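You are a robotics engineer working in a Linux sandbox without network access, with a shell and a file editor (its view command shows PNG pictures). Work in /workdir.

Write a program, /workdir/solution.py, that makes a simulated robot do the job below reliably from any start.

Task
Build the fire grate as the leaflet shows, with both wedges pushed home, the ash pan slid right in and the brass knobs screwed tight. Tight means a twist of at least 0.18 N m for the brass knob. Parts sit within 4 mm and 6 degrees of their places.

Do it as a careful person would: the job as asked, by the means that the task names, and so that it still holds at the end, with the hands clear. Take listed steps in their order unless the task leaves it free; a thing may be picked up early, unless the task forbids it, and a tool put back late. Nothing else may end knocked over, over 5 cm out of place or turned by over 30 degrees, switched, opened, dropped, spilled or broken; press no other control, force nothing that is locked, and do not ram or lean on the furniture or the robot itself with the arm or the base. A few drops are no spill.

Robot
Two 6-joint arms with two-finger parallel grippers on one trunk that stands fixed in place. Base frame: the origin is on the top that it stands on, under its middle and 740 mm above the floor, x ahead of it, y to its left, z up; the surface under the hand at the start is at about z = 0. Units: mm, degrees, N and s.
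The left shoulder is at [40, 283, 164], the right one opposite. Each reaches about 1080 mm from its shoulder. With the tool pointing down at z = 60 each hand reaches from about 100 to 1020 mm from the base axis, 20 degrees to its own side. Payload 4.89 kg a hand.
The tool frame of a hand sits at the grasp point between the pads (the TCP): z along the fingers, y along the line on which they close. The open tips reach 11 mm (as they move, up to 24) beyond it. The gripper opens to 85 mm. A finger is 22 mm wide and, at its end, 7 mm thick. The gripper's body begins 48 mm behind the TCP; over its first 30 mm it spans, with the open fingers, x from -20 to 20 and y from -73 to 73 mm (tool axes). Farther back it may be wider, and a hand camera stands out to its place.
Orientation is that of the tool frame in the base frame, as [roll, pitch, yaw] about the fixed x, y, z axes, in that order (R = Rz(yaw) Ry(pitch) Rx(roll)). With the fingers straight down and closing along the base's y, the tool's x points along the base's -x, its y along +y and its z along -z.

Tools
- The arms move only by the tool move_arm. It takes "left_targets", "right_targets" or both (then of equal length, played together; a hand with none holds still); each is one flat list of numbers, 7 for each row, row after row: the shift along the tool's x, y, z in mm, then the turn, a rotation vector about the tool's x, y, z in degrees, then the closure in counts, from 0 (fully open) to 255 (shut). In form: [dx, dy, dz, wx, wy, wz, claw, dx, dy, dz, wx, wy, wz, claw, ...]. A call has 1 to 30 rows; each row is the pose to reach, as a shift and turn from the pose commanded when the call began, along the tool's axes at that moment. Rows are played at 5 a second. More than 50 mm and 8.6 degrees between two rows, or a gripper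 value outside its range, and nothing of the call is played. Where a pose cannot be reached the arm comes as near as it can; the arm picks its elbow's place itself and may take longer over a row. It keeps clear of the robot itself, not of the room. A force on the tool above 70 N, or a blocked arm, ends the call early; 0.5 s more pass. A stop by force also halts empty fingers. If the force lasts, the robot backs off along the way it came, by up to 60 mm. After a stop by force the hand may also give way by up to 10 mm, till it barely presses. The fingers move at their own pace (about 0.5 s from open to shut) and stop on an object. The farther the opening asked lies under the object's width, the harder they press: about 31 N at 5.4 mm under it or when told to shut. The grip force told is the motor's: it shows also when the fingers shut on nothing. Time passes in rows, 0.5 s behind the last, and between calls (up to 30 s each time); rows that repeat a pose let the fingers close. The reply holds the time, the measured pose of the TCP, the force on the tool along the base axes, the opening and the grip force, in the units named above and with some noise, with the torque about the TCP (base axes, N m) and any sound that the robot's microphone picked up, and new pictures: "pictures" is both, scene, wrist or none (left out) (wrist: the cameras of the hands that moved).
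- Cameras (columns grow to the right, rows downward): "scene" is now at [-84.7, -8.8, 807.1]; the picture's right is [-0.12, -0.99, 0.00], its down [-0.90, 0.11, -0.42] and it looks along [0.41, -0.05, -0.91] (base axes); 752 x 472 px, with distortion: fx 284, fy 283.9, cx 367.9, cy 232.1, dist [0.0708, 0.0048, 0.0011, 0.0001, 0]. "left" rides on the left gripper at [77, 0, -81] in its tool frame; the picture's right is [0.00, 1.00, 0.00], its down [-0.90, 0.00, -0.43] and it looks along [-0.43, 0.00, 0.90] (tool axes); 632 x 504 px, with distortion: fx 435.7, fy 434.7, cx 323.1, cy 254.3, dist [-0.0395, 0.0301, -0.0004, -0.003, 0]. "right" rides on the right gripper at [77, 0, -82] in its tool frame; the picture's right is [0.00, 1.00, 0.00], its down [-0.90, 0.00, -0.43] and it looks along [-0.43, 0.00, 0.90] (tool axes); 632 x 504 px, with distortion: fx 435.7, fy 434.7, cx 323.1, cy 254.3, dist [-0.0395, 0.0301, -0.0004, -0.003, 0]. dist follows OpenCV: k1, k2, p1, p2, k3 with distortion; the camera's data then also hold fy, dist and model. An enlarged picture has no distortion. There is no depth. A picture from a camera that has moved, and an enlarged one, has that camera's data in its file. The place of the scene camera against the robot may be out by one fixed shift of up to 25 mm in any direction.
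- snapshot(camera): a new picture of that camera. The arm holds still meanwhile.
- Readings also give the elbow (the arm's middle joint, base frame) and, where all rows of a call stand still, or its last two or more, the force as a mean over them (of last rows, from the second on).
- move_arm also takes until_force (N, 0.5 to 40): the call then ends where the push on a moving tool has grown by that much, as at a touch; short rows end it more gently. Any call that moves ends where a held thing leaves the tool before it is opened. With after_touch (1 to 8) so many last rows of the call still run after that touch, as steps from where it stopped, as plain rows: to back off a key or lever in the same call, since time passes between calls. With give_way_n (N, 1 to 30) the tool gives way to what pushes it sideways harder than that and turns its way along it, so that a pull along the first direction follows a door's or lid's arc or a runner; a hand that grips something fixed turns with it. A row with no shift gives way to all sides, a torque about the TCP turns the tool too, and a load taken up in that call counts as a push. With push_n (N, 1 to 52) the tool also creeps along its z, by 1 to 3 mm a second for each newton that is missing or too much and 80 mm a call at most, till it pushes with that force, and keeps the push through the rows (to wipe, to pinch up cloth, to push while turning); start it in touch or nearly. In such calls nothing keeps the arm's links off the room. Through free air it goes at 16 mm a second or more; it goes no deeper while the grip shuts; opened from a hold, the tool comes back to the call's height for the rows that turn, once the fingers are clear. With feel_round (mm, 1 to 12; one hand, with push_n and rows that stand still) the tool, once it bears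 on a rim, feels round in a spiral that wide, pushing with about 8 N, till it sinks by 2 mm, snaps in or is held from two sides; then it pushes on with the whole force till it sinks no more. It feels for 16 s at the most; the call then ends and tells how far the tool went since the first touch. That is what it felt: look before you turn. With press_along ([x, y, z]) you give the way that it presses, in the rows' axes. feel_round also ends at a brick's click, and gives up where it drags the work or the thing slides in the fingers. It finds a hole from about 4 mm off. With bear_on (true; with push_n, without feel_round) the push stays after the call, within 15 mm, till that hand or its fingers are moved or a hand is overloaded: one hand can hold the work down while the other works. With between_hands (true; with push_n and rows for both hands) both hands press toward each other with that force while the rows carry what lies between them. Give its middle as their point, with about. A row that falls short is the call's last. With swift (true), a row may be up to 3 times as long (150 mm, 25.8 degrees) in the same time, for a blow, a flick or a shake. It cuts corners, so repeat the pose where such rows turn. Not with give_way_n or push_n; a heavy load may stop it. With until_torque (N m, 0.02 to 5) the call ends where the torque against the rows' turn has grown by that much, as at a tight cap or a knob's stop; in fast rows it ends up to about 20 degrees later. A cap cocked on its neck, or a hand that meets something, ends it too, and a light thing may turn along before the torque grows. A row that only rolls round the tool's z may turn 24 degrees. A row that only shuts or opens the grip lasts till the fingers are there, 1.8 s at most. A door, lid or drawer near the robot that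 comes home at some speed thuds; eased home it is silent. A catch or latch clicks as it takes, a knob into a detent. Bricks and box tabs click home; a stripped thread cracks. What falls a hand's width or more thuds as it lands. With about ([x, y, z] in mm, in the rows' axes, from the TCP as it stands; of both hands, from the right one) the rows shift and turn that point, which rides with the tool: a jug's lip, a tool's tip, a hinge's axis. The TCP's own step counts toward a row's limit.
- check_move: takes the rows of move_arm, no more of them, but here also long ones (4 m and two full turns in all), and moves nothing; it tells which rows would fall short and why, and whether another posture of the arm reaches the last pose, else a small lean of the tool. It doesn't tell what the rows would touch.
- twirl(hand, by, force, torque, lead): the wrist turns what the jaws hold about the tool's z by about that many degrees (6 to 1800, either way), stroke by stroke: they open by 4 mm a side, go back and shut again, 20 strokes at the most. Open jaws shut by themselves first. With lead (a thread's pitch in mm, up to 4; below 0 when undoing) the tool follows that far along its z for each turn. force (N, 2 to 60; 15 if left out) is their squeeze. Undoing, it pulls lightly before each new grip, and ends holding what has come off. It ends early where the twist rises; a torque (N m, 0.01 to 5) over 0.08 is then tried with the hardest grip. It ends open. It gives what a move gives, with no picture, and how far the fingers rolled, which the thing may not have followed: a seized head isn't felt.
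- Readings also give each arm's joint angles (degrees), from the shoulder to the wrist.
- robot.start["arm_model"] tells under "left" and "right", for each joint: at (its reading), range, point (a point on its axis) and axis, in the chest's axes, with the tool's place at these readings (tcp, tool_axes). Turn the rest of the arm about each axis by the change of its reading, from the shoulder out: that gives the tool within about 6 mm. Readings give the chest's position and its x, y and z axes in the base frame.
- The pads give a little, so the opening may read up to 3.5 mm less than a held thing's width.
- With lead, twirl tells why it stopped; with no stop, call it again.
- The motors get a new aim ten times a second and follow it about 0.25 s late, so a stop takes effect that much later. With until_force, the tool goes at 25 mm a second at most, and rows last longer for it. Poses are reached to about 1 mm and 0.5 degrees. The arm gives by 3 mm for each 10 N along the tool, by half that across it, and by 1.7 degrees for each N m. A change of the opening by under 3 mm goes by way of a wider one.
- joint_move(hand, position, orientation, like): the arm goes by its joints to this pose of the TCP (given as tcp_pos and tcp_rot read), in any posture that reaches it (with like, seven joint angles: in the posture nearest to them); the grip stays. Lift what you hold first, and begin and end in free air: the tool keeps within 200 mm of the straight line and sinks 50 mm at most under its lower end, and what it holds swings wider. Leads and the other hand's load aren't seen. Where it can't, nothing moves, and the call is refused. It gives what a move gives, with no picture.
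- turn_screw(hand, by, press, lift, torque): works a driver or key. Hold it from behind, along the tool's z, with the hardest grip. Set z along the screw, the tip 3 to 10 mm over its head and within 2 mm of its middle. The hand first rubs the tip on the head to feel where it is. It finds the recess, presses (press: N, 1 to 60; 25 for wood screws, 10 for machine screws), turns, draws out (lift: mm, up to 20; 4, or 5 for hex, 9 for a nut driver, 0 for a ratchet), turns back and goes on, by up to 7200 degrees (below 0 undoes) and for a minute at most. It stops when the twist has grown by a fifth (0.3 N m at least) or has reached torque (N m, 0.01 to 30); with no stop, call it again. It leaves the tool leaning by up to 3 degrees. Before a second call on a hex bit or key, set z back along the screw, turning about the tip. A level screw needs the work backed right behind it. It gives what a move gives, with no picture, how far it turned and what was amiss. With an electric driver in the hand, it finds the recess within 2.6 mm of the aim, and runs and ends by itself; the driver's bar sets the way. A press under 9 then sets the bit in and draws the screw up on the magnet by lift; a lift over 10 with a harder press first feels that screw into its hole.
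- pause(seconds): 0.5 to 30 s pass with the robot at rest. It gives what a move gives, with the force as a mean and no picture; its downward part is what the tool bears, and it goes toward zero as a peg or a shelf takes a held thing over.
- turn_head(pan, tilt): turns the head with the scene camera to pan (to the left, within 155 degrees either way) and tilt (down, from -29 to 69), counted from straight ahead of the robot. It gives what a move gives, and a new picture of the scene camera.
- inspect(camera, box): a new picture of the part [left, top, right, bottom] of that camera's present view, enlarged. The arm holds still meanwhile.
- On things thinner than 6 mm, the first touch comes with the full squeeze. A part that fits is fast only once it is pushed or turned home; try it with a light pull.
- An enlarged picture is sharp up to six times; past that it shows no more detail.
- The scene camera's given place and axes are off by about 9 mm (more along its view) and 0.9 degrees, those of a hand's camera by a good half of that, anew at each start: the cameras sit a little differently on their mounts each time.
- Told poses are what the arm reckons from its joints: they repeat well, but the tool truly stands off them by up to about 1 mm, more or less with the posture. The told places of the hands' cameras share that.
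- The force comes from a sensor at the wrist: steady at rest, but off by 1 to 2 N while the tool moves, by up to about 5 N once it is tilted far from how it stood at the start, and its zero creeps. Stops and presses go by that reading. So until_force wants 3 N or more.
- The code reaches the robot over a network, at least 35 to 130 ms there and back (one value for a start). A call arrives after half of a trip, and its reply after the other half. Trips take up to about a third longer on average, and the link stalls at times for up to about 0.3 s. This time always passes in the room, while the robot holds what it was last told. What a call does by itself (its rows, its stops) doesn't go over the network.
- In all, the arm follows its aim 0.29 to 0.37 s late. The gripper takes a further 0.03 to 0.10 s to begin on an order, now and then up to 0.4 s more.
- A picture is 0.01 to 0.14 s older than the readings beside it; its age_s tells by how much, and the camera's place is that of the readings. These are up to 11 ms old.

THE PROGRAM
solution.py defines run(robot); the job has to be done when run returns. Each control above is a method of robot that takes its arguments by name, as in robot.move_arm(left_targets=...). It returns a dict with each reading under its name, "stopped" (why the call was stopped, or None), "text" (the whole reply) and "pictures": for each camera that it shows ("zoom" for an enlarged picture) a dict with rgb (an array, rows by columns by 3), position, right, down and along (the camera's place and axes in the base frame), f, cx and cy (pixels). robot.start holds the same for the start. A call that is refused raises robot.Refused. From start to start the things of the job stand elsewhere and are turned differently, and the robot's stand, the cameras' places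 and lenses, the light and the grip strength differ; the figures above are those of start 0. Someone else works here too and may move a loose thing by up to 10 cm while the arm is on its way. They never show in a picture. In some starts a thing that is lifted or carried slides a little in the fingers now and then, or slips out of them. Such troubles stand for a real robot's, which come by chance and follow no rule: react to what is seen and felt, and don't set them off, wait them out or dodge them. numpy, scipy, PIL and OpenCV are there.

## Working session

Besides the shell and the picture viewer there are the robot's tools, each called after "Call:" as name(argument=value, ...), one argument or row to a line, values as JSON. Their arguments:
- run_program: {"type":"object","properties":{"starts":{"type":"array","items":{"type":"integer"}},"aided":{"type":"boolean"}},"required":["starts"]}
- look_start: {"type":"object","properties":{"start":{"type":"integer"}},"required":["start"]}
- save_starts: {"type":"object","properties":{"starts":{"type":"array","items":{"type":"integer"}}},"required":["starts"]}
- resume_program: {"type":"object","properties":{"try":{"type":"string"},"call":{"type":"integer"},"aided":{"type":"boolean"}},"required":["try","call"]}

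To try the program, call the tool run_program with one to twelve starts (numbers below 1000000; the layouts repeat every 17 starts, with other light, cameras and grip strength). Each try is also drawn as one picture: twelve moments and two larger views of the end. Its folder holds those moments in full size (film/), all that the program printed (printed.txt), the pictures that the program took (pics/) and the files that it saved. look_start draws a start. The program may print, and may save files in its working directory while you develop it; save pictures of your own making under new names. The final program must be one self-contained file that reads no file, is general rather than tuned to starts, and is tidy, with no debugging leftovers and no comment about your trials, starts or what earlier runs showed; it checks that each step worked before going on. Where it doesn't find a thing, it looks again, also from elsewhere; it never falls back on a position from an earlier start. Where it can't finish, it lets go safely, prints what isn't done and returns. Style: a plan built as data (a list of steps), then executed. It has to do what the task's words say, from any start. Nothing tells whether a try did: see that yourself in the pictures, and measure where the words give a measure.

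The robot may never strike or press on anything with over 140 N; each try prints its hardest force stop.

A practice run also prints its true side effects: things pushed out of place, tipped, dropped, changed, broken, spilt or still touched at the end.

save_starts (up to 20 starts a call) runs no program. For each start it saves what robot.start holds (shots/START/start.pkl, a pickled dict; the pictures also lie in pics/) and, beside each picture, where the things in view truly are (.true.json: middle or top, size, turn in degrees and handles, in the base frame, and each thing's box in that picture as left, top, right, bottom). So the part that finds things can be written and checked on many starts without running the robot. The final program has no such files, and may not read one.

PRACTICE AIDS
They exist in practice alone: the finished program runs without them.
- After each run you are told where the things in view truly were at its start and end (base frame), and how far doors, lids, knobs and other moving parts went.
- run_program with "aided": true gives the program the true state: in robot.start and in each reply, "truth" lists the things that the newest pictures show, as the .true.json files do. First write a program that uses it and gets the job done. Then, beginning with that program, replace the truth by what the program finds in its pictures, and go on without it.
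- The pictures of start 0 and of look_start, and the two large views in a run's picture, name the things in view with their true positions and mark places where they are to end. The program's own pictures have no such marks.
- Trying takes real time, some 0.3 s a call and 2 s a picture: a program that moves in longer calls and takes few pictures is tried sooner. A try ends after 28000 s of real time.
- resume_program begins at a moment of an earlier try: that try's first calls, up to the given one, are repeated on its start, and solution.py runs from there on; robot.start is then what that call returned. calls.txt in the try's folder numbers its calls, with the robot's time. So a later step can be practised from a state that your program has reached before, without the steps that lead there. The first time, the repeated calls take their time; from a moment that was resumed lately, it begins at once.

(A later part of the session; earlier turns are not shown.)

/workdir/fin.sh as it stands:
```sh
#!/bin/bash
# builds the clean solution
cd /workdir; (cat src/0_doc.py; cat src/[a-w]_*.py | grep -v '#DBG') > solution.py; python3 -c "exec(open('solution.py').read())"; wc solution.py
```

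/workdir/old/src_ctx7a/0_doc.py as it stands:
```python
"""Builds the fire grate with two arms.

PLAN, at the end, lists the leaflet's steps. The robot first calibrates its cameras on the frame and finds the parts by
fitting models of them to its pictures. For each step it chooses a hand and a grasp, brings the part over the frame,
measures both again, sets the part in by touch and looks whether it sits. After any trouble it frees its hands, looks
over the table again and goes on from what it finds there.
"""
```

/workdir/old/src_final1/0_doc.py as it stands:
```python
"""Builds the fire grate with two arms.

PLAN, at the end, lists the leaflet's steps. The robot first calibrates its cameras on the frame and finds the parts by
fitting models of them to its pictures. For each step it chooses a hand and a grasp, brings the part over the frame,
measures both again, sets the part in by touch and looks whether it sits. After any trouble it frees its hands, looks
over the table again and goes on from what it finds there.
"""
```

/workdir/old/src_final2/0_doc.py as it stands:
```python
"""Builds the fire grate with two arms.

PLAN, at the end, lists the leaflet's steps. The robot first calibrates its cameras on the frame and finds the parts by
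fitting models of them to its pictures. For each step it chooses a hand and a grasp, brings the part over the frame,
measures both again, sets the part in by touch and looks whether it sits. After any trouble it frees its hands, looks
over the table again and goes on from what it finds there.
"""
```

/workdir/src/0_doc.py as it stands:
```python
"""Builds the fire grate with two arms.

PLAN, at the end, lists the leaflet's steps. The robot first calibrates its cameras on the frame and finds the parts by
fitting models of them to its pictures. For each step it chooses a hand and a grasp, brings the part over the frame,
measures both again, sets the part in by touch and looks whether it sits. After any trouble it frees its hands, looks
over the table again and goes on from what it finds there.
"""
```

```bash
cd /workdir && grep -h "rows" v/l1.txt v/l2.txt | cut -c1-140; grep -c -i "trouble" v/l1.txt v/l2.txt; for r in runs/028_* runs/029_*; do awk '/move post/{p=1} p&&/ grip /{g=$0} p&&/^ +in /{print g, $0; p=0}' $r/printed.txt | sed 's/  */ /g' | cut -c1-130; done
```

```text
017_start0 29s rows 2934 baL2 baL2 baL2 baL2 baL3 baL5 baL6 keR4 weR3 weR1 weR3 weL1 fiR1 paL1 poR1 poR1 plR3 twL7 knR1 knR1 knR1 knL1
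019_start18 48s rows 3093 baL3 baL3 baL3 baL3 baL3 baR3 baL6 keR4 weR1 weL1 weR1 weR1 fiR1 paL1 poR2 poR1 plR5 twR4 twR2 knL1 knL1 knR1 knR1
019_start19 40s rows 3016 baL2 baL2 baL2 baL3 baL4 baL4 baL5 keR2 weR1 weL1 weR2 weR1 fiR1 paL1 poR2 poR1 plL4 twR4 twR2 knL1 knL1 knR1 knL1
015_start3 47s rows 3056 baL2 baL2 baL1 baR2 baL2 baL2 baL6 keR4 weR1 weL1 weR2 weR1 fiR1 paL1 poR1 poR1 plR8 twR6 twR1 knR1 knL1 knR1 knR1
019_start21 65s rows 3114 baR2 baL2 baL2 baL2 baL2 baL10 baR10 keR4 weR1 weR2 weR4 weR3 weL1 fiR1 paL2 poR1 poR1 plL5 twL12 twL2 knR1 knR1 k
019_start22 45s rows 3029 baL2 baL2 baL1 baL2 baL3 baL3 baL3 keR4 weR2 weL1 weR3 weR1 fiR1 paL1 poR2 poR1 plR4 twR3 twR2 knL1 knL1 knR1 knR1
017_start6 44s rows 3164 baL2 baL2 baL2 baL2 baL3 baL8 baL9 keR2 weL2 weL2 weL5 weL1 fiR2 knL1 paL1 poR2 poR1 plL12 plR2 twR9 twR2 knR2 knR3
019_start7 107s rows 3002 baL3 baL3 baL5 baL5 baL2 baR6 baR6 keR4 weR1 weL1 weR1 weR1 fiR1 paL1 poR1 poR1 plR7 twR4 twR2 knR1 knL1 knR1 knR1
019_start25 55s rows 3065 baL2 baL2 baL1 baL2 baL3 baL3 baL5 keR2 weL1 weL1 weR2 weR1 fiR1 paL1 poR2 poR1 plR10 plR2 twR1 knL2 knL1 knR1 knL
019_start9 33s rows 3052 baL2 baL2 baL2 baL2 baL3 baL4 baL8 keR2 weR1 weL1 weR2 weR1 fiR1 twR4 paL1 poR2 poR1 plR4 twR1 knR2 knL1 knR3 knR1
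019_start27 65s rows 2873 baL2 baL2 baL2 baL2 baL3 baL5 baL6 keR4 weR3 weL1 weR2 weR1 fiR1 paL1 poR2 poR1 plR2 twR3 knL1 knL1 knL1 knL1
019_start11 55s rows 3165 baL2 baL2 baL1 baL2 baR3 baR5 baR7 keR4 weR3 weL1 weR3 weR3 weR1 fiR1 paL1 poR1 poR1 plL4 twR6 twL4 knR1 knL1 knR1
019_start29 37s rows 2832 baL2 baL2 baL2 baL2 baL3 baL2 baL4 keR2 weR3 weL1 weR4 weR1 fiR1 paL1 poR2 poR1 plR3 twR4 knL2 knL1 knR1 knR1
017_start13 37s rows 3046 baL2 baL2 baL2 baL2 baL2 baL2 baR7 keR2 weL1 weR1 weR8 weL1 fiR2 paL1 poR1 poR1 plR3 twL6 knR1 knL1 knR2 knL1 knL1
015_start14 42s rows 2928 baL2 baL2 baL1 baL2 baL3 baL3 baL3 keR2 weR2 weL1 weR4 weR2 weR1 fiR1 paL1 poR1 poR1 plR3 twR2 knL1 knL1 knR1 knL1
019_start15 48s rows 2844 baL2 baL2 baR2 baL3 baL3 baL4 baL4 keR2 weR1 weL1 weL1 weR1 fiR1 paL1 poR2 poR1 plR4 twL4 knL1 knL1 knR1 knL1
019_start16 36s rows 2919 baL2 baL2 baL1 baL2 baL2 baL2 baL2 keR4 weR1 weL1 weR1 weR1 fiR1 paL1 poR2 poR1 plR7 twL5 knL1 knL1 knR1 knL1
v/l1.txt:0
v/l2.txt:0
 grip 391 [0.93, 0.88] [ 0.3 0. -0.4 0.2 0.3 -0.1] in 394 [ 0.2 0.3 -0.2 -0. -0.1 0. ] F [ 1. -1.1 0.8] M [16. 16. 1.] w 12.0
 grip 413 [0.97, 0.92] [-0.6 -0. -0. -0.1 -0.1 0. ] in 416 [0.1 0.5 0.2 0. 0. 0.1] F [ 0.5 -1.9 3.7] M [16. 18. 2.] w 12.0
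 grip 409 [0.94, 0.89] [ 0.1 -0. -0.2 0. 0.3 0.2] in 412 [-0.6 0.1 -0.2 -0.1 -0. -0. ] F [-0.4 -1.3 0.8] M [19. -8. -3.] w 12.0
 grip 430 [0.96, 0.91] [-0.1 0.1 -0. 0.2 0.3 0.1] in 433 [ 0.2 0.2 0.5 -0.2 0.1 -0.1] F [-0.4 -1.2 1.5] M [15. 2. 0.] w 12.0
 grip 512 [0.95, 0.9] [ 0. 0.1 -0.4 0.2 0.2 0.2] in 515 [ 0.1 0. -0.3 -0.2 0.4 0.3] F [-0.4 0.8 0.2] M [-15. -2. 0.] w 12.1
 grip 534 [0.97, 0.92] [-0.2 0.2 1.7 0.1 0.3 0.2] in 537 [-0. 0.4 -0.2 -0.2 -0. -0.1] F [-1.6 -0.4 4.6] M [-12. 3. 0.] w 12.1
 grip 444 [0.93, 0.88] [-0.2 0. 0.2 -0. 0.4 0.2] in 447 [ 0.1 -0. -0.1 -0. -0.1 0.2] F [-0.6 0.7 1.2] M [ -5. -12. -1.] w 12.1
 grip 465 [0.98, 0.93] [ 0.2 -0. -0.1 0. 0.2 0.3] in 468 [-0.3 -0.1 0.3 -0.2 0. -0. ] F [-1.9 0.8 4.9] M [-15. -7. -1.] w 12.1
 grip 394 [0.95, 0.9] [ 0.7 0.1 -0.7 0.2 0.4 -0. ] in 397 [-0. 0.4 -0.5 -0.1 -0.2 -0.1] F [-0.6 -0.6 4.9] M [-20. 4. -3.] w 12.0
 grip 416 [0.91, 0.87] [-0.1 0.2 -0.2 0. 0.1 0.1] in 419 [-0.1 -0.1 -0. 0. -0.1 -0.1] F [0.2 0.3 1. ] M [-7. -3. -4.] w 12.0
 grip 422 [0.97, 0.92] [ 0.2 -0.2 -0.2 0.1 0.3 0.3] in 425 [ 0.3 -0.3 -0.3 -0.4 -0.2 -0.2] F [ 0.3 -0.1 1. ] M [1. 7. 2.] w 12.2
 grip 444 [0.97, 0.92] [ 0.1 0.1 -0.3 0.1 0.3 0.2] in 447 [-0.3 0. -0. -0.1 0.1 0.1] F [-0.1 -0.4 0.8] M [4. 3. 2.] w 12.2
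 grip 431 [0.87, 0.82] [ 0.1 -0.3 -0.7 -0. 0.5 0.1] in 434 [-0.1 -0. -0.3 -0. -0.1 0.1] F [-0.2 -1. 4.8] M [-5. 9. 2.] w 11.9
 grip 452 [0.96, 0.91] [ 0.5 0.3 -0.4 0. -0.1 0.1] in 455 [ 0.1 -0.1 -0.1 -0.2 -0.1 -0.3] F [-0.8 0.2 0.4] M [-4. -7. 2.] w 11.9
 grip 436 [0.91, 0.85] [ 0.4 0. -0.2 0.2 -0. 0.1] in 439 [ 0. 0.2 0. 0.2 0.3 -0.1] F [-1.2 -0.4 0.9] M [ 1. -16. 2.] w 12.0
 grip 458 [0.98, 0.93] [ 0.1 0.2 -0.4 0. -0. -0.1] in 461 [-0. -0. -0.1 -0.1 -0.1 -0.1] F [-0.3 -0.4 1.5] M [10. -3. 2.] w 12.0
 grip 439 [0.94, 0.89] [ 0.4 -0.1 -0.1 0.1 -0. 0.2] in 442 [-0.1 0.2 -0.1 -0.2 0. -0. ] F [-0.1 -0.1 0.9] M [-9. 2. 1.] w 12.1
 grip 461 [0.98, 0.93] [ 0.3 0.2 -0.7 0.1 -0. 0.1] in 464 [-0.1 -0.1 0.1 -0.1 -0. 0.1] F [-0.3 0.3 0.7] M [-7. -3. 3.] w 12.1
 grip 416 [0.95, 0.9] [ 0.1 -0.1 -0.3 0.1 -0.2 0.2] in 419 [ 0.1 -0.1 -0.1 0.1 -0.1 0.1] F [-0.3 -0.1 0.8] M [-4. -2. -2.] w 12.2
 grip 437 [0.98, 0.93] [-0.2 0.2 -0.2 -0. -0.3 0. ] in 440 [-0. 0.4 0.1 -0. 0.2 0.4] F [-0.5 0.5 0.6] M [-11. -1. -2.] w 12.2
 grip 428 [0.92, 0.88] [ 0.3 -0.1 -0.2 -0.1 0.6 0.3] in 431 [-0.2 -0.1 0.2 0.2 0.1 0.3] F [ 0. -1. 4.8] M [-6. 22. 1.] w 11.8
 grip 450 [0.96, 0.91] [-0.2 0.3 -0.2 0. 0. -0. ] in 453 [-0.1 0.1 -0. 0.1 0. -0.2] F [ 0.8 -0.6 0.5] M [ 0. 17. 2.] w 11.8
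 grip 382 [0.97, 0.92] [-0.1 -0.1 -0. -0. 0.2 0.2] in 385 [-0.2 0.5 0.2 -0.2 0.2 -0.2] F [-1.8 -0.9 4.5] M [ -9. -14. -3.] w 12.1
 grip 404 [0.98, 0.93] [-0.4 0.3 -0.4 0.1 -0.2 0.1] in 407 [-0.3 -0.3 0. -0.1 -0.1 -0.1] F [-0.8 -0.6 0.4] M [ 8. -7. 0.] w 12.1
 grip 390 [0.96, 0.91] [ 0. 0.1 -0. 0.2 0.1 0.2] in 393 [ 0.5 -0.6 -0.2 -0.1 -0.2 -0.2] F [-0.5 0.2 -1. ] M [ 8. -5. 0.] w 11.9
 grip 411 [0.96, 0.91] [-0.1 0. -0.4 0.1 -0. 0.2] in 414 [ 0.1 0.2 -0.1 0. -0.1 0.2] F [-0.4 0.1 -0.5] M [-4. -4. 0.] w 11.9
 grip 434 [0.96, 0.9] [-0.5 0.1 0.3 0. 0.1 0.2] in 437 [-0.1 -0.1 0.1 0.1 -0. -0.3] F [-1.2 0.3 0.9] M [ -1. -20. 3.] w 12.2
 grip 455 [0.97, 0.93] [-0.1 0. 2.1 -0. 0.1 0.3] in 458 [-0.4 -0.4 -0.3 0.1 -0.2 -0.1] F [-1. 0.1 1.1] M [ 0. -13. 0.] w 12.2
 grip 398 [0.96, 0.91] [ 0.3 0.1 -0.2 0. -0.2 0.2] in 401 [-0.2 0.2 -0.3 0.2 0.1 0. ] F [ 0.4 -0.2 1.1] M [ 0. 10. 1.] w 11.9
 grip 420 [0.98, 0.92] [-0.3 0.2 -0.5 0.1 -0. 0.2] in 423 [ 0.1 -0.1 0. -0. 0.1 -0.1] F [-0.9 -0.2 5.1] M [-13. 12. 1.] w 11.9
 grip 436 [0.94, 0.89] [-0.4 0.2 -0. -0.1 -0.3 0.2] in 439 [-0.7 0.3 -0.1 0.2 0.2 -0.2] F [ 0.4 -0.4 0.7] M [1. 0. 1.] w 12.0
 grip 457 [0.98, 0.93] [-0.3 0.1 -0.5 -0. 0. 0.4] in 460 [-0.4 -0.2 -0. -0.1 0. -0.1] F [ 0.6 -0.2 0.3] M [ 1. 11. 1.] w 12.0
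 grip 450 [0.96, 0.91] [-0.3 0.2 0.2 0.1 -0.4 -0.2] in 453 [ 0. 0.4 -0. 0.2 -0. -0.1] F [ 0.2 -0.3 0.7] M [ 3. 8. -1.] w 12.0
 grip 473 [0.97, 0.92] [ 0.4 0.1 -0.5 0.1 0.3 -0.2] in 476 [-0.2 -0.1 -0.2 0. 0. -0.2] F [ 0.2 -0.5 1.3] M [7. 4. 0.] w 12.0
 grip 381 [0.97, 0.92] [ 0.3 0.1 -0.3 0.3 0.3 0.4] in 384 [-0. 0.4 -0.1 0.2 0.1 -0.1] F [0. 0.5 1.8] M [-9. 2. 1.] w 12.0
 grip 403 [0.97, 0.92] [-0.1 0.3 -0.1 0. -0.2 0.1] in 406 [-0.2 0.2 -0.1 0. -0.2 0.1] F [0.1 0.2 2. ] M [-4. 5. 2.] w 12.0
 grip 393 [0.98, 0.93] [ 0.1 0.2 -0.5 0. 0. 0.3] in 396 [-0. -0.2 -0.2 0.1 -0. 0.1] F [ 0.2 -0.4 0.9] M [ 2. 7. -2.] w 12.0
 grip 415 [0.97, 0.92] [-0.1 0.3 -0. -0.1 -0. -0.1] in 418 [ 0.3 -0. 0.7 0.1 0.2 0.2] F [-0.9 -0.7 4.7] M [-10. 3. -2.] w 12.0
 grip 389 [0.92, 0.87] [ 0.2 -0.1 -0.4 0.1 0.1 0.2] in 392 [ 0.2 -0. 0.2 -0.2 0.1 -0.1] F [ 0.4 -0.6 0.4] M [2. 4. 1.] w 11.9
 grip 410 [0.93, 0.92] [-0.4 0. 1.6 0.1 0.3 0. ] in 413 [ 0. 0.3 -1.2 -0.1 -0.3 0.1] F [0.3 0.1 0.6] M [2. 6. 1.] w 11.9
```

View /workdir/runs/035_start130/o0482_grip.jpg

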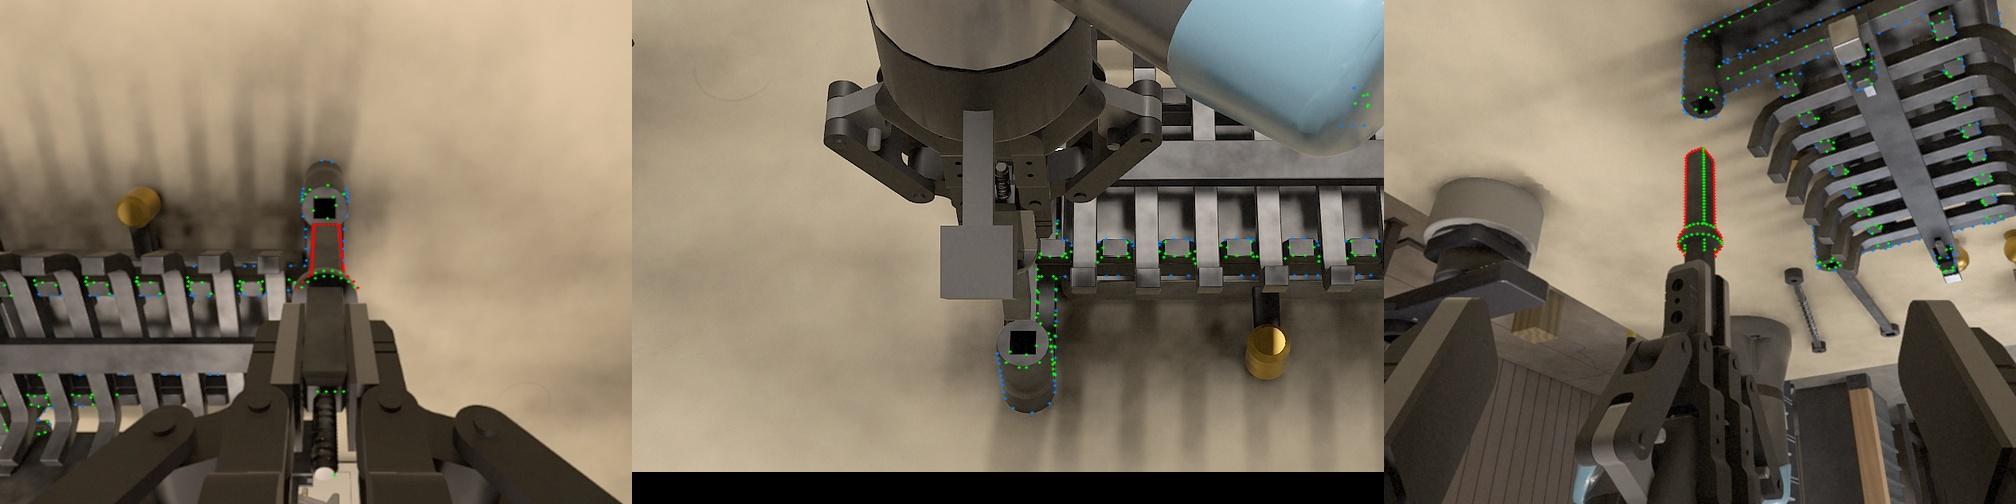

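```bash
cd /workdir && ./fin.sh && awk 'length>120' solution.py; grep -n "DBG\|pickle\|open(" solution.py; python3 -m pyflakes solution.py 2>&1 | head; cp solution.py old/solution_final3.py; cp -r src old/src_final3
```

```text
  2328  14493 118443 solution.py
python3.13: No module named pyflakes
```

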